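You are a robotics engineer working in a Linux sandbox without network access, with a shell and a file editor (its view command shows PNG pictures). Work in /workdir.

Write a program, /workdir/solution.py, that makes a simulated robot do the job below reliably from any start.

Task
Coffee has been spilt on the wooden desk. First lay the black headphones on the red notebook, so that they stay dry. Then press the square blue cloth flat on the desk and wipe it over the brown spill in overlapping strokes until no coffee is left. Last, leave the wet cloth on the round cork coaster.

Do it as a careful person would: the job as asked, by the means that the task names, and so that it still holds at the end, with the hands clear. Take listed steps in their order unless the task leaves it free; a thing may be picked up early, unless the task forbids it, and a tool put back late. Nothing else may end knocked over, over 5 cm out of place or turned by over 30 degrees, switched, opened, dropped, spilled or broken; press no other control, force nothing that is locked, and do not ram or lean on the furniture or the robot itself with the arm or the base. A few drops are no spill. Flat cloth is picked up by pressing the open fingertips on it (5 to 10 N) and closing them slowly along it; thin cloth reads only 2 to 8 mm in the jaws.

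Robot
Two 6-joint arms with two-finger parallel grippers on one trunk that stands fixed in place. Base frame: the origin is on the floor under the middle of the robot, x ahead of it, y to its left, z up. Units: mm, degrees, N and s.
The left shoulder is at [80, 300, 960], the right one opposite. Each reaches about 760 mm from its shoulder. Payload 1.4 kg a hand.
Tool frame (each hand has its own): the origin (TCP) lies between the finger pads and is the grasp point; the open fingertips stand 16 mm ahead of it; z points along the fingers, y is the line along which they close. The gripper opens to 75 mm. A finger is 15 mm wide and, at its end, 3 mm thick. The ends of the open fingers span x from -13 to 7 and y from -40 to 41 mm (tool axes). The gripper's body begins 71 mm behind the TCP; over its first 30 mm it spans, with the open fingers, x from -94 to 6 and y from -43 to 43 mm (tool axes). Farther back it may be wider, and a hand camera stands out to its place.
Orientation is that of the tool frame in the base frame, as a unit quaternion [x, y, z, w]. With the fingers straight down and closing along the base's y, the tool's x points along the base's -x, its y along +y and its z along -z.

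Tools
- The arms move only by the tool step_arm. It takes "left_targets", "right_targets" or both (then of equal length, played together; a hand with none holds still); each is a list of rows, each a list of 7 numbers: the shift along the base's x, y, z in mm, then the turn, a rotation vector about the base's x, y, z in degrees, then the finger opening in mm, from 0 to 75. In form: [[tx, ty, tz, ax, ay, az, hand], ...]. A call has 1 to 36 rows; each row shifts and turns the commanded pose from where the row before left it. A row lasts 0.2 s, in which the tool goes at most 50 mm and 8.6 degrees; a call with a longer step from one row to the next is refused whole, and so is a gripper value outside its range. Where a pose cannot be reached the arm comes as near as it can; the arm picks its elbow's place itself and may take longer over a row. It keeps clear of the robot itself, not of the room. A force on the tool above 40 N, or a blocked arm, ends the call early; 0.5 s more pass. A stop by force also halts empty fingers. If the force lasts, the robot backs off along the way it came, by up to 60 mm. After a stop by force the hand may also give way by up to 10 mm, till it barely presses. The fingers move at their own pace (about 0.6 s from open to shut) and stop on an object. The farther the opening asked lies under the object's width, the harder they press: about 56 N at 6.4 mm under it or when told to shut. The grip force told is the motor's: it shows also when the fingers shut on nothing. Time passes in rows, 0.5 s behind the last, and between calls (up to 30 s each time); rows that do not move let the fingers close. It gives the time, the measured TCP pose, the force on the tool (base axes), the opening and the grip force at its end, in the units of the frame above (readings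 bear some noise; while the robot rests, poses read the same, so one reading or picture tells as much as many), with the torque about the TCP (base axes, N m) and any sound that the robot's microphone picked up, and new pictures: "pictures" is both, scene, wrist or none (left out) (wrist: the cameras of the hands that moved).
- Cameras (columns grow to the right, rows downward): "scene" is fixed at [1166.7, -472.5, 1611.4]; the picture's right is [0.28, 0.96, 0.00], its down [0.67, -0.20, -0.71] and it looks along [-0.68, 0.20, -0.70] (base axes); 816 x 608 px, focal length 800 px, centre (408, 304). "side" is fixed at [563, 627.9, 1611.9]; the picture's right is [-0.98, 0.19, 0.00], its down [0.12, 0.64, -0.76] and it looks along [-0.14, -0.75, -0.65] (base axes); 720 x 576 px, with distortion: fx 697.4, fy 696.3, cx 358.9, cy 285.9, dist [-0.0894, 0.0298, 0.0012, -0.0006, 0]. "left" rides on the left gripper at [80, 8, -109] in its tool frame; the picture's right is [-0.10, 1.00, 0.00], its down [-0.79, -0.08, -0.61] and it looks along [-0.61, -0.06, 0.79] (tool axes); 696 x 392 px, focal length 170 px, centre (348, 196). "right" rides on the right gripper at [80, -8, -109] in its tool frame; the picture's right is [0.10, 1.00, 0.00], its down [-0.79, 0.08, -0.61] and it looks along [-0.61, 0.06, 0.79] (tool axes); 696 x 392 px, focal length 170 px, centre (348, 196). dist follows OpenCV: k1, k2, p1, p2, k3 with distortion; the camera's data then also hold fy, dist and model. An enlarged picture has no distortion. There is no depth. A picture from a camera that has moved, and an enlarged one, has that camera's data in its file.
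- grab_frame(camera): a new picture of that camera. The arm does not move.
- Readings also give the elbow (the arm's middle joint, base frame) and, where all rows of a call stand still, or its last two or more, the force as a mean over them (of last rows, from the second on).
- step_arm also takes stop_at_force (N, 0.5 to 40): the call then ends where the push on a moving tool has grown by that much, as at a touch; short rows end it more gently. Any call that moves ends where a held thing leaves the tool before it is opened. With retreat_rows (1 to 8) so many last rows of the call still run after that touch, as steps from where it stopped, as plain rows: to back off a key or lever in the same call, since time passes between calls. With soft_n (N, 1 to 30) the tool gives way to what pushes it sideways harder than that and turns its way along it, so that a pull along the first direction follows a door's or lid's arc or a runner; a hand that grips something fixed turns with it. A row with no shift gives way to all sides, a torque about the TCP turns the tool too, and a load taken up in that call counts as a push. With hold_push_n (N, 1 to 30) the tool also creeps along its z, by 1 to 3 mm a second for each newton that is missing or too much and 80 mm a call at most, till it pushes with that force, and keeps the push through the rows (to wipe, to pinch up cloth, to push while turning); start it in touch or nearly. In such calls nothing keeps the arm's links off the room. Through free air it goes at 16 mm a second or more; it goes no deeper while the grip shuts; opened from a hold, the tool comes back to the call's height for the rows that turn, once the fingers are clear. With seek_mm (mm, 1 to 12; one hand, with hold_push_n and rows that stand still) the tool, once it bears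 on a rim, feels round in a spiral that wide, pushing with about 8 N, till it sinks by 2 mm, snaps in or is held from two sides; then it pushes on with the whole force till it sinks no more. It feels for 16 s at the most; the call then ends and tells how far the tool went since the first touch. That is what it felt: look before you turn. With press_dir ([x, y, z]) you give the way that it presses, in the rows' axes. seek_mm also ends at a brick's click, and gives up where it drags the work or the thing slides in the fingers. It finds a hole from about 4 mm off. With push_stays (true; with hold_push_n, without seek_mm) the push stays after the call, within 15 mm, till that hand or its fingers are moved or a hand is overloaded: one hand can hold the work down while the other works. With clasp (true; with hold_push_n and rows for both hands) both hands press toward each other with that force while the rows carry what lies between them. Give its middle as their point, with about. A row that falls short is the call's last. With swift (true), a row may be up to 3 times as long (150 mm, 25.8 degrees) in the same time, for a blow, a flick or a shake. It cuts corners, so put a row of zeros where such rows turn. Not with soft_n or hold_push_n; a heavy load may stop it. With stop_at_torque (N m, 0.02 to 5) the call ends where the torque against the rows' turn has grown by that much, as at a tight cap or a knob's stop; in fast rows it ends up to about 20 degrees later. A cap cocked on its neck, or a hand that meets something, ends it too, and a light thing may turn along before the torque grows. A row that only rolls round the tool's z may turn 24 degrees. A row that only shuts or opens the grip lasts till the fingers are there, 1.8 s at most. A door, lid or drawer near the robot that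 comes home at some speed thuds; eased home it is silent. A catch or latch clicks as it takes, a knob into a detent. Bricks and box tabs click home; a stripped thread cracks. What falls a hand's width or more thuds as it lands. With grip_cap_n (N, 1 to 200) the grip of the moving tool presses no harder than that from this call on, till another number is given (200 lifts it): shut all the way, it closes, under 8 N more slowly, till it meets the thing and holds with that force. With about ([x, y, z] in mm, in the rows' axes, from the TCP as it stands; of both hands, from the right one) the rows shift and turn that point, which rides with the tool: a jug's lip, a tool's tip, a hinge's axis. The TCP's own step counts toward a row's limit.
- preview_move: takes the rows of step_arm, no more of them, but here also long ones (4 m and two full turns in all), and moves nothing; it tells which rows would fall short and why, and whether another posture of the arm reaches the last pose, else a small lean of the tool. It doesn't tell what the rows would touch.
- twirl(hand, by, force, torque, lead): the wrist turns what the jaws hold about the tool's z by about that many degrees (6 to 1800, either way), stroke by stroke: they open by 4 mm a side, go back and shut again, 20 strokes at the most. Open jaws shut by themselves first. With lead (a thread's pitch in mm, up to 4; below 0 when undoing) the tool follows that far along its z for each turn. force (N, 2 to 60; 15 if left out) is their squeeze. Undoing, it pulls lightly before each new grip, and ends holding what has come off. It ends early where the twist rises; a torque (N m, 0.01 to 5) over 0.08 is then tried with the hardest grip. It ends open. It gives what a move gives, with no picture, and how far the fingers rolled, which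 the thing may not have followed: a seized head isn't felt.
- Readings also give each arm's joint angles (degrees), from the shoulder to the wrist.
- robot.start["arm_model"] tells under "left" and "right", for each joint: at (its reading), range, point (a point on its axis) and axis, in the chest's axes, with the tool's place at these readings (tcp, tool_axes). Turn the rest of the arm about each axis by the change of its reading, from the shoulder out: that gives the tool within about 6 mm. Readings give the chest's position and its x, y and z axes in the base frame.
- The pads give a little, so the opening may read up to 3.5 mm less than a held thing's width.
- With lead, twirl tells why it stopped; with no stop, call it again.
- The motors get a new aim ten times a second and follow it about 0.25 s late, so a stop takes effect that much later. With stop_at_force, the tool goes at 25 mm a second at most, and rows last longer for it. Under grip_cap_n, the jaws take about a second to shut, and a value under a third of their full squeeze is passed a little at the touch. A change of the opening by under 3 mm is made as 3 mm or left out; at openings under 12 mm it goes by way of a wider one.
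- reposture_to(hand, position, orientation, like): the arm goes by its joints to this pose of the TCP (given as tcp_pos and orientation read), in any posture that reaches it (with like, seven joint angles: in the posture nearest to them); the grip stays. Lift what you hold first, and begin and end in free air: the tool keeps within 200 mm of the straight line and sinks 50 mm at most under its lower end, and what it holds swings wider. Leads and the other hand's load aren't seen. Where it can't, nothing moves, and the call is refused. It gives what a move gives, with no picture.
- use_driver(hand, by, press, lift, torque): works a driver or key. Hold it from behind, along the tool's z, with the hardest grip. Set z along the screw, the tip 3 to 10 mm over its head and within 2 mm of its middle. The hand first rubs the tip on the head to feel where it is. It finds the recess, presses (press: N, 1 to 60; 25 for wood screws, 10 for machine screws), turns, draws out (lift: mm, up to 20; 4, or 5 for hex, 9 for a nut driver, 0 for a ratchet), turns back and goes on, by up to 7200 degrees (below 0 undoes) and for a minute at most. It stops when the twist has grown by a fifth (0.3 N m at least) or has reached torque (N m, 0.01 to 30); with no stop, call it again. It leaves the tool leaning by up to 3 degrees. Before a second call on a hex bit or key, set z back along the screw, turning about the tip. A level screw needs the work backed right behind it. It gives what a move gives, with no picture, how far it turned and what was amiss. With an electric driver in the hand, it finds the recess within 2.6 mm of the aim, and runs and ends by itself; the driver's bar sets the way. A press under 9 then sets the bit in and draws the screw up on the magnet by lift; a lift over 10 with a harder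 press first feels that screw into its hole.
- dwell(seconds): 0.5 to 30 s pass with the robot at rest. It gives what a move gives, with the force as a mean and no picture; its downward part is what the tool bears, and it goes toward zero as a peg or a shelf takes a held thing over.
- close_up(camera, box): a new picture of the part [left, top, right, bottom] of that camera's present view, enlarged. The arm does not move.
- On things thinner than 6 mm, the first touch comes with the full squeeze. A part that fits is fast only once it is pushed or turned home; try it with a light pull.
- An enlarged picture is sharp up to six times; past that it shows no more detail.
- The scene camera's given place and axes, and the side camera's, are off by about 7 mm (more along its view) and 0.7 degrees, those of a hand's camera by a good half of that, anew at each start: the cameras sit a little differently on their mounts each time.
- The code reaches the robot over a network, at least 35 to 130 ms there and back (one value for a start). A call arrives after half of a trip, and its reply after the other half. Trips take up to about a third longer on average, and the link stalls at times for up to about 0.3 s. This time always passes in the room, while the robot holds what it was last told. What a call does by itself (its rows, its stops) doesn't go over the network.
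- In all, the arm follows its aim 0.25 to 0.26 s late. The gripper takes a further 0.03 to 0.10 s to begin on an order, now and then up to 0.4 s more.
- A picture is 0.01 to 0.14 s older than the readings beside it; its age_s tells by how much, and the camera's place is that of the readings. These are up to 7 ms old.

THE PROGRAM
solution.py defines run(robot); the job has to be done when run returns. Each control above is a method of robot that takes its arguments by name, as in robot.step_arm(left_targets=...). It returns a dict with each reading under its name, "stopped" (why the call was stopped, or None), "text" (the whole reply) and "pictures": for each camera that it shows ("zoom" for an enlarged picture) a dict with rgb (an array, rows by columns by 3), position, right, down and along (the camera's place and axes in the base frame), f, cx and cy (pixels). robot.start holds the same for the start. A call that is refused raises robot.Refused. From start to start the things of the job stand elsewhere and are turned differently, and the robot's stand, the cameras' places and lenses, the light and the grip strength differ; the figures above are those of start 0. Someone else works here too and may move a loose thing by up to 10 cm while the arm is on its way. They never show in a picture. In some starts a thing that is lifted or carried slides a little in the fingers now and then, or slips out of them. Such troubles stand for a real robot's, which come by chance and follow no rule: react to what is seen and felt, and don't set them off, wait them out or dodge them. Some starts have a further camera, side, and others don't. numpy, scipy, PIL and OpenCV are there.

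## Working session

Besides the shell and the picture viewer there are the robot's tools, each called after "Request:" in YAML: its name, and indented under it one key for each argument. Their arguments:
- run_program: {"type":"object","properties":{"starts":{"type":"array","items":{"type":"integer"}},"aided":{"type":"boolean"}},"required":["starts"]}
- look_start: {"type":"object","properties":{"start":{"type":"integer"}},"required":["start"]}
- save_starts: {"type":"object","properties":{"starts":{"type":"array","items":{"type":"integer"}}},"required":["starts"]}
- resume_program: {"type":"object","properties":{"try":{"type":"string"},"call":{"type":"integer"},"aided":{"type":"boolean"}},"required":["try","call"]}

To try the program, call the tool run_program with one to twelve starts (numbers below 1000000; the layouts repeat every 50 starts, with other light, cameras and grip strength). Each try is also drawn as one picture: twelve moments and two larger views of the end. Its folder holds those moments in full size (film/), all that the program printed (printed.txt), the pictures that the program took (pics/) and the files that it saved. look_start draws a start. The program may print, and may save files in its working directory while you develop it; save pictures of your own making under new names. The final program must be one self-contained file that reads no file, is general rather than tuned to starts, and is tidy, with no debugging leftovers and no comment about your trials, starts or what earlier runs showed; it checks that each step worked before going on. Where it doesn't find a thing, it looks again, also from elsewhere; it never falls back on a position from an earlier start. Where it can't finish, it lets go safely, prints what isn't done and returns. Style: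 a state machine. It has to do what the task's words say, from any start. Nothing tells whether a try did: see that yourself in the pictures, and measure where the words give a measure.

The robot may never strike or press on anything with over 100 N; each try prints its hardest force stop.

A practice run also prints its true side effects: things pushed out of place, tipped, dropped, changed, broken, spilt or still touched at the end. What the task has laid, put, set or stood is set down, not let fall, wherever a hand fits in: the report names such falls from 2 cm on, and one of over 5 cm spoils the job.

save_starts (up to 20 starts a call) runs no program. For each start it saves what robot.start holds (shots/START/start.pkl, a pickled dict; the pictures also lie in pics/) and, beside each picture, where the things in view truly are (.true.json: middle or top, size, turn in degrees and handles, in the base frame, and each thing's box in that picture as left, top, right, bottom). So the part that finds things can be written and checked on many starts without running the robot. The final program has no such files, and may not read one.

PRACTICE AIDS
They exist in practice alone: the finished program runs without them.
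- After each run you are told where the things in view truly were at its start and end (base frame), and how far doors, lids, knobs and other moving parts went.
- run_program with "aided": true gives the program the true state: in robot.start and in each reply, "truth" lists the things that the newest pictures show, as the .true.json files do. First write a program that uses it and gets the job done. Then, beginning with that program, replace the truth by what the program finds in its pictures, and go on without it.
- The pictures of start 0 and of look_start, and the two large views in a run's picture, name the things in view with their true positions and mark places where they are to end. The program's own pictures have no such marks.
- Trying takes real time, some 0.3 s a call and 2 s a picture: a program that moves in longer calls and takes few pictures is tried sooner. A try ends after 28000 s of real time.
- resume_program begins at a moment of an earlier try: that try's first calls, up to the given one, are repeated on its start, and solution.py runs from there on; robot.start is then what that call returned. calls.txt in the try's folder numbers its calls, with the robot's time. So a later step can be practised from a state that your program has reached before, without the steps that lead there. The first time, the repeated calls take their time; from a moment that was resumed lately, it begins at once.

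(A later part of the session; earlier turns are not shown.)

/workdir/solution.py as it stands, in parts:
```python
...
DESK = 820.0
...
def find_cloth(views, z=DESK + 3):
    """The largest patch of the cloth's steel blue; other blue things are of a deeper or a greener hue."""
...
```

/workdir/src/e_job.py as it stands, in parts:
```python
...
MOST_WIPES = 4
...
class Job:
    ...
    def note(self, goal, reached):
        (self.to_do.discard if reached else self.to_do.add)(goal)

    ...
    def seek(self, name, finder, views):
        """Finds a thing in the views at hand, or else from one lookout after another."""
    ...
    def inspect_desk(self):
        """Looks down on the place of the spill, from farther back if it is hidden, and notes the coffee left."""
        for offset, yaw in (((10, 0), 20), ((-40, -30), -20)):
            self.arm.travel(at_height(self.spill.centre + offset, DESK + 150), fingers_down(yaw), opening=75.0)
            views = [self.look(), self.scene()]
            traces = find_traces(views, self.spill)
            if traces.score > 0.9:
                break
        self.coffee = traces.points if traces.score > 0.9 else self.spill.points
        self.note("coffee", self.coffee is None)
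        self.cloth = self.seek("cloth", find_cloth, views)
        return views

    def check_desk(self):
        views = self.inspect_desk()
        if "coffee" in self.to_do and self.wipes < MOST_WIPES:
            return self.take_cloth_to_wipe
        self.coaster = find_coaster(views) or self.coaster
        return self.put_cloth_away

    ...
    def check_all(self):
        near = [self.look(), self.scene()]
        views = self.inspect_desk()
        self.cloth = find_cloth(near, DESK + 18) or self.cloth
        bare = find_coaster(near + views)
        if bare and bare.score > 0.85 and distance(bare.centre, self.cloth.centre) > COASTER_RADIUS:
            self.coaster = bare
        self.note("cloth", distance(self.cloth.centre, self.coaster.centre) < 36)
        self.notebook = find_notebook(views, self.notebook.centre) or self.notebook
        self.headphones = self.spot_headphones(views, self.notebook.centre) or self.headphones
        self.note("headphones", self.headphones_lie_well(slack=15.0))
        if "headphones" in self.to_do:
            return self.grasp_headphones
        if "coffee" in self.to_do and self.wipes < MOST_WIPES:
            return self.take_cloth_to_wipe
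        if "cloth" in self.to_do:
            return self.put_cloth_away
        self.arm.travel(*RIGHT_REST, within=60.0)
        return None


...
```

```bash
cd /workdir; cat src/b_reg.py src/c_find.py; cat src/z_debug.py; cat build.sh
```

```text
class Grain:
    """The wood grain as the scene camera sees it: the landmark that locates the hand's camera."""
    STEP = 1.5
    PATCH = 16
    SPREAD = np.array([3.0, 3.0, 3.0, 12.0, 12.0, 8.0])

    def __init__(self, view):
        self.view = view

    @staticmethod
    def _pattern(view, grid):
        tones = view.tones(grid)
        usable = grid.blur(tones.wood, 1.5) > 0.7
        usable = grid.morph(usable & (view.footprint(grid) < 5.0), cv2.MORPH_ERODE, 3.0)
        detail = grid.mean_over(tones.light, usable, 1.2) - grid.mean_over(tones.light, usable, 4.5)
        contrast = np.sqrt(grid.mean_over(detail ** 2, usable, 7.5) + 0.008 ** 2)
        return (detail / contrast * usable).astype(np.float32), usable

    def _matches(self, view, grid, known, search):
        """Places in the view, where they lie in the landmark, and how sharp each match is along x and y."""
        (reference, known), (pattern, usable), half = known, self._pattern(view, grid), self.PATCH
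        cells = range(search + half, len(pattern) - search - half, 12)
        found = []
        for i in cells:
            for j in cells:
                if not known[i, j] or usable[i - half:i + half, j - half:j + half].mean() < 0.75:
                    continue
                wide = half + search
                fit = cv2.matchTemplate(reference[i - wide:i + wide, j - wide:j + wide],
                                        pattern[i - half:i + half, j - half:j + half], cv2.TM_CCOEFF_NORMED)
                _, best, _, (v, u) = cv2.minMaxLoc(fit)
                if best > 0.35 and 0 < u < 2 * search and 0 < v < 2 * search:
                    before, after = np.array([fit[u - 1, v], fit[u, v - 1]]), np.array([fit[u + 1, v], fit[u, v + 1]])
                    sharpness = 2 * best - before - after + 1e-6
                    shift = np.array([u, v]) - search + (after - before) / (2 * sharpness)
                    place = np.array([grid.x[i, j], grid.y[i, j]])
                    found.append([place, place + shift * grid.step, np.sqrt(np.clip(sharpness / 0.1, 0.02, 1))])
        return np.array(found).reshape(-1, 3, 2).transpose(1, 0, 2)

    def locate(self, view, pivot, fix):
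        """The turn about the pivot and the shift that put the view on the landmark, or None."""
        grid = Grid.around(view.origin + 60 * view.axes[2], 270.0, self.STEP)
        known, chance = self._pattern(self.view, grid), np.random.default_rng(0)
        for search, tolerance in ((28, 4.0), (8, 2.0)):
            guess = view.corrected(fix, pivot)
            seen, true, weight = self._matches(guess, grid, known, search)
            if len(seen) < 12:
                return None
            rays = (np.c_[seen, np.full(len(seen), DESK)] - guess.origin) @ rotation(fix[:3])

            def misses(trial):
                origin, aimed = view.corrected(trial, pivot).origin, rays @ rotation(trial[:3]).T
                return (origin + aimed * (DESK - origin[2]) / aimed[:, 2:])[:, :2] - true

            miss = misses(fix)
            slope = np.stack([misses(fix + step) - miss for step in np.eye(6)], -1)
            prior, steps = np.diag(4 / self.SPREAD ** 2), []
            for _ in range(300):
                some = chance.choice(len(seen), 4, replace=False)
                part = slope[some].reshape(-1, 6)
                steps.append(-np.linalg.solve(part.T @ part + prior, part.T @ miss[some].ravel() + prior @ fix))
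            step = max(steps, key=lambda s: (np.linalg.norm(miss + slope @ s, axis=1) < tolerance).sum())
            fix = least_squares(lambda trial: np.r_[(misses(trial) * weight).ravel(), trial / (2 * self.SPREAD)],
                                fix + step, loss="cauchy").x
        agree = np.linalg.norm(misses(fix), axis=1) < 2.5
        self.support = (int(agree.sum()), len(agree))  # DEBUG
        if agree.sum() < 15 or agree.mean() < 0.45 or np.any(np.abs(fix) > 4 * self.SPREAD):
            return None
        return fix


# ---------------------------------------------------------------- finding things

@dataclass
class Found:
    centre: np.ndarray
    heading: float = 0.0
    score: float = 0.0
    points: np.ndarray = None


def balanced(plus, minus):
    plus, minus = np.asarray(plus, np.float32), np.asarray(minus, np.float32)
    return plus / plus.sum() - minus / minus.sum()


def best_fit(grid, maps, shape, headings, half):
    """Slide and turn a shape over maps of evidence; shape(x, y) gives one array of weights for each map."""
    patch = Grid.around((0, 0), grid.step * np.ceil(half / grid.step), grid.step)
    fits = []
    for heading in headings:
        local = turned(np.stack([patch.x, patch.y], -1), -heading)
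        scores = sum(cv2.filter2D(np.asarray(evidence, np.float32), -1, weights, borderType=cv2.BORDER_CONSTANT)
                     for evidence, weights in zip(maps, shape(local[..., 0], local[..., 1])))
        centre, score = grid.peak(scores)
        fits.append(Found(centre, float(wrapped(heading)), score))
    return max(fits, key=lambda fit: fit.score)


def search(evidence, shape, half, period, near=None, within=150.0):
    """A coarse fit over the desk or round a place, then a fine one; evidence(grid) gives the maps."""
    grid = Grid(*WORK_AREA, 4.0) if near is None else Grid.around(near, within + half, 4.0)
    rough = best_fit(grid, evidence(grid), shape, np.arange(0, period, 10.0), half)
    grid = Grid.around(rough.centre, half + 20, 1.5)
    return best_fit(grid, evidence(grid), shape, rough.heading + np.arange(-12, 13, 2.0), half)


def averaged(values, weights):
    return sum(v * w for v, w in zip(values, weights)) / np.maximum(sum(weights), 1e-6)


def find_headphones(views, floor=DESK, near=None):
    """Fits the arc of the band's upper edge and the two cups; the heading points from band to cups."""
    def evidence(grid):
        layers = [[view.tones(grid, floor + height) for view in views] for height in (BAND_HEIGHT, CUP_HEIGHT)]
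        return [averaged([t.black - 0.3 for t in layer], [1.0 * t.seen for t in layer]) for layer in layers]

    def shape(x, y):
        off = np.abs(np.hypot(x - BAND_CENTRE[0], y - BAND_CENTRE[1]) - BAND_RADIUS)
        arc, beyond = x < -8, (x > 14) & (x < 45) & (y < -50)
        band = balanced(arc & (off < 4), arc & (off > 9) & (off < 20) | beyond & (off < 6))
        cups = sum((((x - c[0]) / a) ** 2 + ((y - c[1]) / b) ** 2 < 1) for c, (a, b) in CUPS)
        return 0.7 * band, 0.3 * balanced(cups, (np.hypot(x + 45, y) < 25) | (np.hypot(x - 50, y + 85) < 20))

    found = search(evidence, shape, 125.0, 360, near)
    return found if found.score > 0.42 else None


def find_notebook(views, near=None):
    """Fits the cover's rectangle; what is neither red nor wood may hide it and counts for nothing."""
    def evidence(grid):
        layer = [view.tones(grid, NOTEBOOK_TOP) for view in views]
        return [averaged([1.0 * t.notebook - t.wood for t in layer], [1.0 * (t.notebook | t.wood) for t in layer])]

    def shape(x, y):
        outside = np.maximum(np.abs(x) - NOTEBOOK_SIZE[0] / 2, np.abs(y) - NOTEBOOK_SIZE[1] / 2)
        cover = np.clip(0.5 - outside / 2, 0, 1) * (1 + 2 * (outside > -20))
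        return [balanced(cover, np.clip(0.5 + outside / 2, 0, 1) * (outside < 25)) * 0.5]

    found = search(evidence, shape, 165.0, 180, near)
    length, width = NOTEBOOK_SIZE
    corners = np.array([[1, 1], [1, -1], [-1, -1], [-1, 1]]) * [length / 2, width / 2]
    found.points = found.centre + turned(corners, found.heading)
    return found if found.score > 0.3 else None


def find_cloth(views, z=DESK + 3):
    """The largest patch of the cloth's steel blue; other blue things are of a deeper or a greener hue."""
    grid = Grid(*WORK_AREA, 3.0)
    layer = [view.tones(grid, z) for view in views]
    votes = sum(1.0 * t.cloth - t.wood for t in layer)
    hue = averaged([t.yellow - t.red for t in layer], [1.0 * t.cloth for t in layer])
    blue = grid.morph(grid.morph(votes > 0, cv2.MORPH_CLOSE, 6), cv2.MORPH_OPEN, 12)
    for blob in grid.blobs(blue, 3000):
        points = grid.places(blob)
        if -0.18 < np.median(hue[blob & (votes > 0)]) < 0.15 and points.mean(0)[0] < WORK_AREA[1][0] - 200:
            return Found(points.mean(0), score=len(points) * grid.step ** 2, points=points)
    return None


def find_spill(views):
    """The largest brown patch that has wood round it."""
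    grid = Grid(*WORK_AREA, 2.0)
    layer = [view.tones(grid) for view in views]
    wood = np.any([t.wood for t in layer], 0)
    brown = sum(1.0 * t.coffee - 0.5 * t.wood for t in layer) > 0
    brown = grid.morph(grid.morph(grid.blur(brown, 2) > 0.5, cv2.MORPH_CLOSE, 6), cv2.MORPH_OPEN, 4)
    for blob in grid.blobs(brown, 600):
        rim = grid.morph(blob, cv2.MORPH_DILATE, 16) & ~grid.morph(blob, cv2.MORPH_DILATE, 6)
        if wood[rim].mean() > 0.6 and grid.morph(blob, cv2.MORPH_ERODE, 10).any():
            points = grid.places(blob)
            return Found(points.mean(0), score=len(points) * grid.step ** 2, points=points)
    return None


def speckle(view, grid):
    """How grainy each wood-coloured place is in all directions, against the rest; wood varies only across."""
    tones = view.tones(grid, COASTER_TOP)
    usable = grid.morph(grid.blur(tones.wood, 2.5) > 0.55, cv2.MORPH_ERODE, 5) & tones.seen
    usable &= view.footprint(grid) < 3.0
    if usable.sum() * grid.step ** 2 < 5000:
        return np.zeros_like(tones.light), np.zeros_like(tones.light)
    gx, gy = np.gradient(grid.blur(tones.light, 0.9) - grid.blur(tones.light, 3.0))
    xx, xy, yy = (grid.mean_over(v, usable, 3.0) for v in (gx * gx, gx * gy, gy * gy))
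    least = 0.5 * np.log(np.maximum((xx + yy) / 2 - np.hypot((xx - yy) / 2, xy), 1e-8))
    return np.clip(least - np.median(least[usable]), -0.5, 1.5), usable / view.footprint(grid) ** 2


def find_coaster(views):
    """The speckled disc with plain wood round it; where it is hidden, it counts for nothing."""
    fine, grid = Grid(*WORK_AREA, 1.0), Grid(*WORK_AREA, 2.0)
    values, weights = zip(*(speckle(view, fine) for view in views))
    grainy, known = averaged(values, weights)[::2, ::2], (sum(weights) > 0)[::2, ::2]
    radius = Grid.around((0, 0), 76.0, 2.0).distance_from((0, 0))

    def total(values, area):
        return cv2.filter2D(np.float32(values * known), -1, np.float32(area), borderType=cv2.BORDER_CONSTANT)

    def mean(area):
        return total(grainy, area) / np.maximum(total(1.0, area), 0.6 * area.sum())

    ring = (radius > COASTER_RADIUS + 4) & (radius < 76)
    rough, score = grid.peak(mean(radius < COASTER_RADIUS) - np.maximum(mean(ring), 0))
    fit = np.where(grid.distance_from(rough) < 40, total(grainy - 0.6, radius < COASTER_RADIUS + 6), -np.inf)
    return Found(grid.peak(fit)[0], score=score) if score > 0.7 else None


def find_traces(views, spill):
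    """Coffee left where the spill was wiped: places both yellower and darker than the wood about them.

    The score is the share of the spill's place that was seen.
    """
    grid = Grid.around(spill.centre, 170.0, 1.5)
    stains, weights = [], []
    for view in views:
        tones = view.tones(grid)
        desk = tones.wood | (tones.seen & (tones.yellow > 0) & (tones.red > -0.05))
        desk = grid.morph(grid.morph(desk, cv2.MORPH_CLOSE, 3), cv2.MORPH_ERODE, 6) & (view.footprint(grid) < 3.0)
        yellow, light = (grid.blur(v, 1.5) - grid.mean_over(v, desk & tones.wood, 18)
                         for v in (tones.yellow, tones.light))
        stains.append(np.clip(np.minimum(yellow / 0.08, -light / 0.18), 0, 3))
        weights.append(1.0 * desk)
    offset = np.abs(np.stack([grid.x, grid.y], -1) - spill.centre)
    extent = np.abs(spill.points - spill.centre).max(0)
    wiped = np.linalg.norm(offset / (extent + [30, 60]), axis=-1) < 1
    patches = grid.blobs(wiped & (averaged(stains, weights) > 1), 11)
    seen = (sum(weights) > 0)[np.linalg.norm(offset / extent, axis=-1) < 1].mean()
    return Found(spill.centre, score=seen, points=grid.places(np.any(patches, 0)) if patches else None)


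# ---- development logging
import json as _json, time as _time, traceback as _tb
_LOG = []
def _log(*a):
    _LOG.append(' '.join(str(x) for x in a))
def _f(v): return np.round(np.asarray(v, float), 1).tolist()
class _Robot:
    def __init__(s, r):
        s._r = r; s.start = r.start; s.Refused = r.Refused; s.n = 0; s.job = None; s.seen = {}; s.other = {}; s.meta = {}
    def __getattr__(s, name):
        def call(**k):
            s.n += 1
            rep = getattr(s._r, name)(**k)
            if name == 'step_arm':
                h = 'right' if 'right_targets' in k else 'left'; rows = np.array(k[h + '_targets'])
                a = s.job.arm; R = rotation(a.fix[:3]) @ from_quaternion(rep[h + '_orientation'])
                opt = {x: y for x, y in k.items() if x in ('hold_push_n', 'stop_at_force')}
                _log(f"  {s.n:3d} t={rep['time']} n={len(rows)} d={np.round(rows[:, :3].sum(0)).astype(int).tolist()} o={rows[-1, 6]:.0f} -> {np.round(np.array(rep[h + '_tcp_pos']) + a.fix[3:]).astype(int).tolist()} yaw={bearing(-R[:, 0]):.0f} lean={_f(np.degrees(R[:2, 2]))} F={np.round(rep[h + '_ft_force']).astype(int).tolist()} gap={rep[h + '_finger_gap']}", list(opt.values()) or '', ('STOP ' + str(rep['stopped'])) if rep['stopped'] else '')
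                extra = [l for l in rep['text'].split('\n') if l and not l.startswith(('stops so far', 'left_', 'right_', 'chest', 'time', 'right joints allow', 'left joints allow'))]
                if extra: _log('      TEXT', ' | '.join(extra)[:400])
            else:
                s.meta[s.n] = dict(gap=s.job.arm.gap, tcp=_f(s.job.arm.read_tcp))
                _log(f"  {s.n:3d} {name} {list(k.values())}")
            t = rep.get('truth')
            if isinstance(t, dict): t = t.get('things', t)
            for x in t or []:
                if x['name'] in ('headphones', 'notebook', 'cleaning cloth', 'coaster'):
                    d = f"{x['centre']} yaw={x.get('yaw')} tilt={x.get('tilt')} z={x.get('foot_top_z', x.get('top_z'))} open={x.get('lies_open')}".replace(' yaw=None tilt=None', '').replace(' open=None', '')
                    if s.seen.get(x['name']) != d: _log('      TRUE', x['name'], d)
                    s.seen[x['name']] = d
                elif 'centre' in x:
                    known = s.other.setdefault(x['name'], [])
                    if not any(np.linalg.norm(np.subtract(x['centre'], c)) < 4 for c in known):
                        if known and s.n > 12: _log('      OTHER', x['name'], x['centre'], 'nearest', min(known, key=lambda c: np.linalg.norm(np.subtract(x['centre'], c))))
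                        known.append(x['centre'])
            return rep
        return call
def _wrap(owner, name, show):
    old = getattr(owner, name) if isinstance(owner, type) else owner[name]
    def new(*a, **k):
        r = old(*a, **k); t = show(r, *a, **k)
        if t: _log('     ', t)
        return r
    new.__name__ = name
    if isinstance(owner, type): setattr(owner, name, new)
    else: owner[name] = new
for _n in ('find_headphones', 'find_notebook', 'find_cloth', 'find_spill', 'find_coaster'):
    _wrap(globals(), _n, lambda r, *a, _n=_n, **k: f"{_n}: " + (f"{_f(r.centre)} h={r.heading:.0f} s={r.score:.2f}" if r else 'None'))
def _showfix(r, g, *a):
    _R.meta[_R.n]['fix'] = None if r is None else _f(r)
    return f"fix {None if r is None else _f(r)} {getattr(g, 'support', None)}"
_wrap(Grain, 'locate', _showfix)
_wrap(globals(), 'find_traces', lambda r, *a: f'traces seen={r.score:.2f} ' + ('None' if r.points is None else f"{len(r.points)} cells {_f(r.points.min(0))}..{_f(r.points.max(0))}"))
_wrap(Job, 'held_offset', lambda r, *a: f'held_offset {_f(r)}')
_STATES = []
def _state(name):
    old = getattr(Job, name)
    def new(self):
        _log('STATE', name); _STATES.append(name); return old(self)
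    new.__name__ = name; setattr(Job, name, new)
for _n in ('survey', 'recover', 'grasp_headphones', 'lay_headphones', 'check_headphones', 'take_cloth_to_wipe', 'wipe', 'check_desk', 'put_cloth_away', 'coil_cloth', 'check_all'):
    _state(_n)
def run(robot):
    global _R
    _R = r = _Robot(robot); r.job = job = Job(r)
    try:
        job.run()
        if job.spill is not None:
            v = job.grain.view; uv = v.project(np.array([[x, y, 820.] for x in (job.spill.centre[0] - 130, job.spill.centre[0] + 330) for y in (min(job.coaster.centre[1] - 90, job.notebook.centre[1] - 140), job.spill.centre[1] + 200)]))
            b = np.r_[np.maximum(uv.min(0), 0), np.minimum(uv.max(0), v.rgb.shape[1::-1])]
            robot.close_up(camera='scene', box=[int(x) for x in b])
    except Exception:
        _log(_tb.format_exc()); print(_tb.format_exc()[-600:])
    open('log.txt', 'w').write('\n'.join(_LOG) + '\n'); _json.dump(r.meta, open('meta.json', 'w'))
    print(' '.join(s[:9] for s in _STATES))
#!/bin/bash
cd /workdir/src
if [ "$1" = final ]; then cat [a-y]_*.py | grep -v '# DEBUG$' > ../solution.py; else cat [a-z]_*.py > ../solution.py; fi
python -m py_compile ../solution.py && echo built $1
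```

```bash
cd /workdir; grep -n "held thing" runs/*/log.txt | grep "STOP" | grep "gap=0.0" | cut -c1-160; for f in $(grep -l "gap=0.0  STOP" runs/*/log.txt); do echo == $f; cat $(dirname $f)/printed.txt | tail -8 | cut -c1-400; grep -n -B6 -A22 "gap=0.0  STOP" $f | cut -c1-170; done
```

```text
runs/009_start21/log.txt:48:   21 t=30.9 n=19 d=[-11, 293, 5] o=0 -> [642, -323, 904] yaw=-90 lean=[24.3, -2.1] F=[-1, -1, 0] gap=0.0  STOP stopped in row 10 (r
runs/012_start10/log.txt:40:   16 t=26.1 n=16 d=[-79, 230, -1] o=0 -> [566, -347, 909] yaw=89 lean=[10.7, -2.7] F=[0, 1, 0] gap=0.0  STOP stopped in row 8 (righ
== runs/009_start21/log.txt
take_cloth_to_wipe: the arm fell short of its aim
take_cloth_to_wipe: the arm fell short of its aim
take_cloth_to_wipe: the arm fell short of its aim
Giving up: the step 'take_cloth_to_wipe' keeps failing.
Not done: the coffee is not wiped up; the cloth is not on the coaster.
survey grasp_hea lay_headp recover check_hea grasp_hea lay_headp check_hea take_clot wipe check_des take_clot wipe check_des take_clot wipe check_des take_clot recover check_all take_clot recover check_all take_clot recover check_all
42-      TRUE headphones [704.0, -456.0, 895.0] yaw=-96.0 tilt=21 z=[815.0, 976.0]
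43-STATE lay_headphones
44-   19 t=26.6 n=5 d=[5, -1, 33] o=0 -> [620, -459, 857] yaw=-91 lean=[19.1, -5.6] F=[-2, 1, -4] gap=10.5  
45-      TRUE headphones [700.0, -455.0, 899.0] yaw=-96.0 tilt=19 z=[821.0, 977.0]
46-   20 t=28.0 n=4 d=[11, -2, 26] o=0 -> [631, -462, 877] yaw=-91 lean=[21.4, -6.3] F=[0, 0, -4] gap=10.5  
47-      TRUE headphones [708.0, -458.0, 923.0] yaw=-96.0 tilt=22 z=[842.0, 1004.0]
48:   21 t=30.9 n=19 d=[-11, 293, 5] o=0 -> [642, -323, 904] yaw=-90 lean=[24.3, -2.1] F=[-1, -1, 0] gap=0.0  STOP stopped in row 10 (right hand): the held thing left the
49-      TEXT stopped in row 10 (right hand): the held thing left the tool; the commanded pose is now the measured one
50-      TRUE headphones [729.0, -347.0, 862.0] yaw=-104.0 tilt=3 z=[814.0, 910.0]
51-STATE recover
52-   22 t=33.5 n=10 d=[0, 0, 0] o=50 -> [642, -323, 905] yaw=-91 lean=[24.3, -2.1] F=[3, 0, 1] gap=50.1  
53-   23 t=34.9 n=4 d=[-21, 2, 45] o=50 -> [623, -321, 943] yaw=-90 lean=[23.8, -2.1] F=[0, 0, -2] gap=50.1  
54-STATE check_headphones
55-   24 grab_frame ['right']
56-      fix [-1.7, 1.3, 2.5, 4.1, -15.4, -3.2] (92, 106)
57-   25 grab_frame ['scene']
58-      find_notebook: [717.5, -168.0] h=-4 s=0.83
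59-      find_headphones: [736.0, -356.0] h=-14 s=0.55
60-      find_headphones: [737.5, -358.5] h=-10 s=0.66
61-STATE grasp_headphones
62-   26 t=37.0 n=2 d=[-10, -16, -6] o=58 -> [611, -338, 949] yaw=-99 lean=[18.7, -2.3] F=[-13, 1, -5] gap=58.2  
63-   27 grab_frame ['right']
64-      fix [-2.0, 1.1, 3.2, 4.1, -11.9, -2.3] (98, 113)
65-      find_headphones: [736.0, -360.0] h=-14 s=0.64
66-      find_headphones: [737.5, -360.0] h=-10 s=0.72
67-   28 t=39.1 n=4 d=[16, -7, -56] o=58 -> [626, -341, 894] yaw=-100 lean=[17.2, -1.2] F=[-3, 1, 1] gap=58.2  
68-   29 grab_frame ['right']
69-      fix [-2.1, 0.7, 3.4, 3.7, -11.1, -1.6] (55, 66)
70-      find_headphones: [736.5, -358.5] h=-10 s=0.59
== runs/012_start10/log.txt
The job is done.
survey grasp_hea lay_headp recover check_hea grasp_hea lay_headp check_hea take_clot wipe check_des put_cloth check_all
34-   13 t=21.2 n=6 d=[6, 0, 44] o=0 -> [580, -447, 872] yaw=90 lean=[9.0, -2.6] F=[-4, 1, -4] gap=8.7  
35-      TRUE headphones [660.0, -438.0, 899.0] yaw=-87.0 tilt=9 z=[840.0, 958.0]
36-   14 t=22.4 n=3 d=[7, -1, 18] o=0 -> [585, -447, 882] yaw=90 lean=[10.2, -2.8] F=[-2, 0, -5] gap=8.7  
37-      TRUE headphones [664.0, -439.0, 910.0] yaw=-87.0 tilt=10 z=[849.0, 971.0]
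38-   15 t=23.5 n=2 d=[2, -1, 8] o=0 -> [589, -448, 891] yaw=90 lean=[11.8, -3.2] F=[15, -2, 0] gap=8.7  
39-      TRUE headphones [668.0, -440.0, 922.0] yaw=-87.0 tilt=11 z=[857.0, 986.0]
40:   16 t=26.1 n=16 d=[-79, 230, -1] o=0 -> [566, -347, 909] yaw=89 lean=[10.7, -2.7] F=[0, 1, 0] gap=0.0  STOP stopped in row 8 (right hand): the held thing left the to
41-      TEXT stopped in row 8 (right hand): the held thing left the tool; the commanded pose is now the measured one
42-      TRUE headphones [648.0, -380.0, 868.0] yaw=-91.0 tilt=11 z=[804.0, 931.0]
43-STATE recover
44-   17 t=28.3 n=6 d=[0, 0, 0] o=45 -> [566, -347, 909] yaw=89 lean=[10.7, -2.7] F=[-1, -1, 0] gap=44.9  
45-   18 t=29.7 n=4 d=[-9, 2, 46] o=45 -> [558, -347, 943] yaw=89 lean=[9.4, -2.8] F=[2, -1, -2] gap=44.9  
46-STATE check_headphones
47-   19 grab_frame ['right']
48-      fix [-1.5, -2.4, 2.5, 14.7, -5.1, -3.6] (171, 188)
49-   20 grab_frame ['scene']
50-      find_notebook: [611.0, -218.5] h=70 s=0.78
51-      find_headphones: [662.5, -384.5] h=-4 s=0.66
52-      find_headphones: [662.5, -383.0] h=-2 s=0.72
53-STATE grasp_headphones
54-   21 t=31.4 n=1 d=[3, -31, -3] o=58 -> [559, -378, 955] yaw=88 lean=[10.9, -1.7] F=[-7, 1, -2] gap=58.0  
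55-   22 t=32.2 n=1 d=[0, -1, -16] o=58 -> [560, -379, 941] yaw=88 lean=[8.7, -1.4] F=[7, 0, 3] gap=58.0  
56-   23 grab_frame ['right']
57-      fix [-1.5, -2.3, 2.6, 14.9, -3.7, -3.7] (154, 171)
58-      find_headphones: [661.0, -384.0] h=-8 s=0.69
59-      find_headphones: [661.0, -381.0] h=-6 s=0.69
60-   24 t=34.3 n=4 d=[1, 7, -46] o=58 -> [561, -373, 897] yaw=84 lean=[3.1, -0.7] F=[1, 0, 2] gap=58.0  
61-   25 grab_frame ['right']
62-      fix [-1.4, -2.3, 2.6, 14.6, -5.7, -5.3] (132, 144)
```

```bash
cd /workdir; ls runs | tr '\n' ' '; echo; grep -n -B8 -A14 "find_cloth: None" runs/020_start58/log.txt runs/020_start103/log.txt | cut -c1-190
```

```text
003_start23 004_start23 005_start13 005_start21 005_start27 006_start11 006_start13 006_start16 006_start19 006_start7 006_start9 007_start0 007_start1 007_start10 007_start14 007_start18 007_start20 007_start22 007_start25 007_start26 007_start29 007_start3 007_start8 008_start16 008_start21 008_start26 009_start16 009_start21 009_start26 010_start21 011_start21 012_start0 012_start1 012_start10 012_start14 012_start18 012_start20 012_start3 012_start8 013_start0 013_start11 013_start2 013_start4 013_start5 013_start6 013_start7 013_start9 014_start0 015_start5 016_start12 016_start13 016_start15 016_start17 016_start19 016_start22 016_start23 016_start24 017_start22 017_start3 017_start4 018_start25 018_start27 018_start28 018_start29 019_start53 019_start72 019_start78 020_start103 020_start50 020_start51 020_start52 020_start54 020_start56 020_start58 020_start66 020_start71 020_start76 
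runs/020_start58/log.txt-184-   86 grab_frame ['right']
runs/020_start58/log.txt-185-      fix [-2.0, 0.0, 0.3, 5.3, 32.6, -6.6] (145, 153)
runs/020_start58/log.txt-186-   87 grab_frame ['scene']
runs/020_start58/log.txt-187-   88 t=170.9 n=9 d=[149, 264, 12] o=75 -> [437, -212, 976] yaw=21 lean=[4.9, 0.3] F=[-8, 0, -3] gap=74.6  
runs/020_start58/log.txt-188-   89 grab_frame ['right']
runs/020_start58/log.txt-189-      fix [-1.9, -0.7, 0.4, 6.4, 24.5, -3.1] (222, 235)
runs/020_start58/log.txt-190-   90 grab_frame ['scene']
runs/020_start58/log.txt-191-      traces seen=1.00 None
runs/020_start58/log.txt:192:      find_cloth: None
runs/020_start58/log.txt-193-   91 t=173.8 n=8 d=[-78, -240, 70] o=75 -> [358, -460, 1048] yaw=1 lean=[18.6, -1.7] F=[-6, 5, -6] gap=74.6  
runs/020_start58/log.txt-194-   92 grab_frame ['scene']
runs/020_start58/log.txt-195-   93 grab_frame ['right']
runs/020_start58/log.txt-196-      fix [-1.5, 0.3, 0.2, 5.5, 27.4, -6.9] (297, 320)
runs/020_start58/log.txt-197-      find_cloth: [285.1, -499.1] h=0 s=9135.00
runs/020_start58/log.txt-198-      find_cloth: [299.1, -481.1] h=0 s=7965.00
runs/020_start58/log.txt-199-      find_coaster: None
runs/020_start58/log.txt-200-      find_notebook: [610.0, -211.0] h=166 s=0.59
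runs/020_start58/log.txt-201-      find_headphones: [617.0, -216.0] h=-14 s=0.53
runs/020_start58/log.txt-202-      find_headphones: [621.0, -209.0] h=-18 s=0.56
runs/020_start58/log.txt-203-   94 t=177.1 n=6 d=[-167, -33, -45] o=75 -> [195, -490, 1000] yaw=-0 lean=[1.6, -1.8] F=[4, -3, 3] gap=74.6  
--
runs/020_start103/log.txt-185-   83 grab_frame ['right']
runs/020_start103/log.txt-186-      fix [-0.5, -1.2, 1.8, 16.9, 18.4, -4.1] (144, 156)
runs/020_start103/log.txt-187-   84 grab_frame ['scene']
runs/020_start103/log.txt-188-   85 t=152.5 n=11 d=[32, 175, 15] o=75 -> [497, -122, 980] yaw=20 lean=[12.7, 4.7] F=[-10, -6, -5] gap=72.5  
runs/020_start103/log.txt-189-   86 grab_frame ['right']
runs/020_start103/log.txt-190-      fix [-1.2, -1.6, 1.6, 21.2, 16.7, -1.8] (104, 126)
runs/020_start103/log.txt-191-   87 grab_frame ['scene']
runs/020_start103/log.txt-192-      traces seen=1.00 None
runs/020_start103/log.txt:193:      find_cloth: None
runs/020_start103/log.txt-194-   88 t=155.6 n=11 d=[-141, -336, 68] o=75 -> [360, -459, 1047] yaw=0 lean=[18.7, -1.2] F=[2, 0, 0] gap=72.5  
runs/020_start103/log.txt-195-   89 grab_frame ['scene']
runs/020_start103/log.txt-196-   90 grab_frame ['right']
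runs/020_start103/log.txt-197-      fix [-1.9, -0.4, 1.7, 21.5, 16.1, -4.8] (266, 266)
runs/020_start103/log.txt-198-      find_cloth: [453.7, -298.7] h=0 s=9396.00
runs/020_start103/log.txt-199-      find_cloth: [450.6, -300.6] h=0 s=8784.00
runs/020_start103/log.txt-200-      find_coaster: None
runs/020_start103/log.txt-201-      find_notebook: [700.5, -111.5] h=-4 s=0.74
runs/020_start103/log.txt-202-      find_headphones: [704.5, -111.0] h=4 s=0.72
runs/020_start103/log.txt-203-      find_headphones: [704.5, -106.5] h=6 s=0.69
runs/020_start103/log.txt-204-   91 t=158.7 n=6 d=[-170, -31, -44] o=75 -> [193, -490, 1001] yaw=-0 lean=[1.7, -2.5] F=[4, -3, 2] gap=72.5  
```

```bash
cd /workdir; python - <<'E'
p='src/e_job.py'; s=open(p).read()
def sub(a,b):
    global s
    assert s.count(a)==1,(a,s.count(a)); s=s.replace(a,b)
sub('''        self.coffee = traces.points if traces.score > 0.9 else self.spill.points
        self.note("coffee", self.coffee is None)
        self.cloth = self.seek("cloth", find_cloth, views)
        return views
''','''        self.coffee = traces.points if self.wipes and traces.score > 0.9 else self.spill.points
        self.note("coffee", self.coffee is None)
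        return views
''')
sub('''        views = self.inspect_desk()
        if "coffee" in self.to_do and self.wipes < MOST_WIPES:
            return self.take_cloth_to_wipe
        self.coaster''','''        views = self.inspect_desk()
        self.cloth = self.seek("cloth", find_cloth, views)
        if "coffee" in self.to_do and self.wipes < MOST_WIPES:
            return self.take_cloth_to_wipe
        self.coaster''')
sub('''        self.cloth = find_cloth(near, DESK + 18) or self.cloth
''','''        self.cloth = find_cloth(near, DESK + 18) or self.seek("cloth", find_cloth, views)
''')
open(p,'w').write(s)
E
./build.sh final; grep -n "DEBUG\|_log\|truth\|open(" solution.py; wc -l solution.py; awk 'length>120' solution.py | wc -l; python -m pyflakes solution.py 2>&1 | head; python - <<'E'
import re,ast
s=open('/workdir/solution.py').read()
t=ast.parse(s)
names=set()
for n in ast.walk(t):
    if isinstance(n,(ast.FunctionDef,ast.ClassDef)): names.add(n.name)
    if isinstance(n,ast.Assign):
        for x in n.targets:
            for y in ast.walk(x):
                if isinstance(y,ast.Name) and y.id.isupper(): names.add(y.id)
                if isinstance(y,ast.Attribute): names.add(y.attr)
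print([n for n in names if len(re.findall(r'\b'+n+r'\b',s))<2])
E
grep -n "#" solution.py
```

```text
built final
1096 solution.py
0
python3.13: No module named pyflakes
[]
23:# The headphones, measured from their middle, with x pointing from the band to the cups.
32:# ---------------------------------------------------------------- geometry
133:# ---------------------------------------------------------------- pictures
302:# ---------------------------------------------------------------- finding things
461:# ---------------------------------------------------------------- the arm
619:# ---------------------------------------------------------------- the job
696:    # -- looking
737:    # -- states: getting ready
785:    # -- states: the headphones
895:    # -- states: the cloth
```

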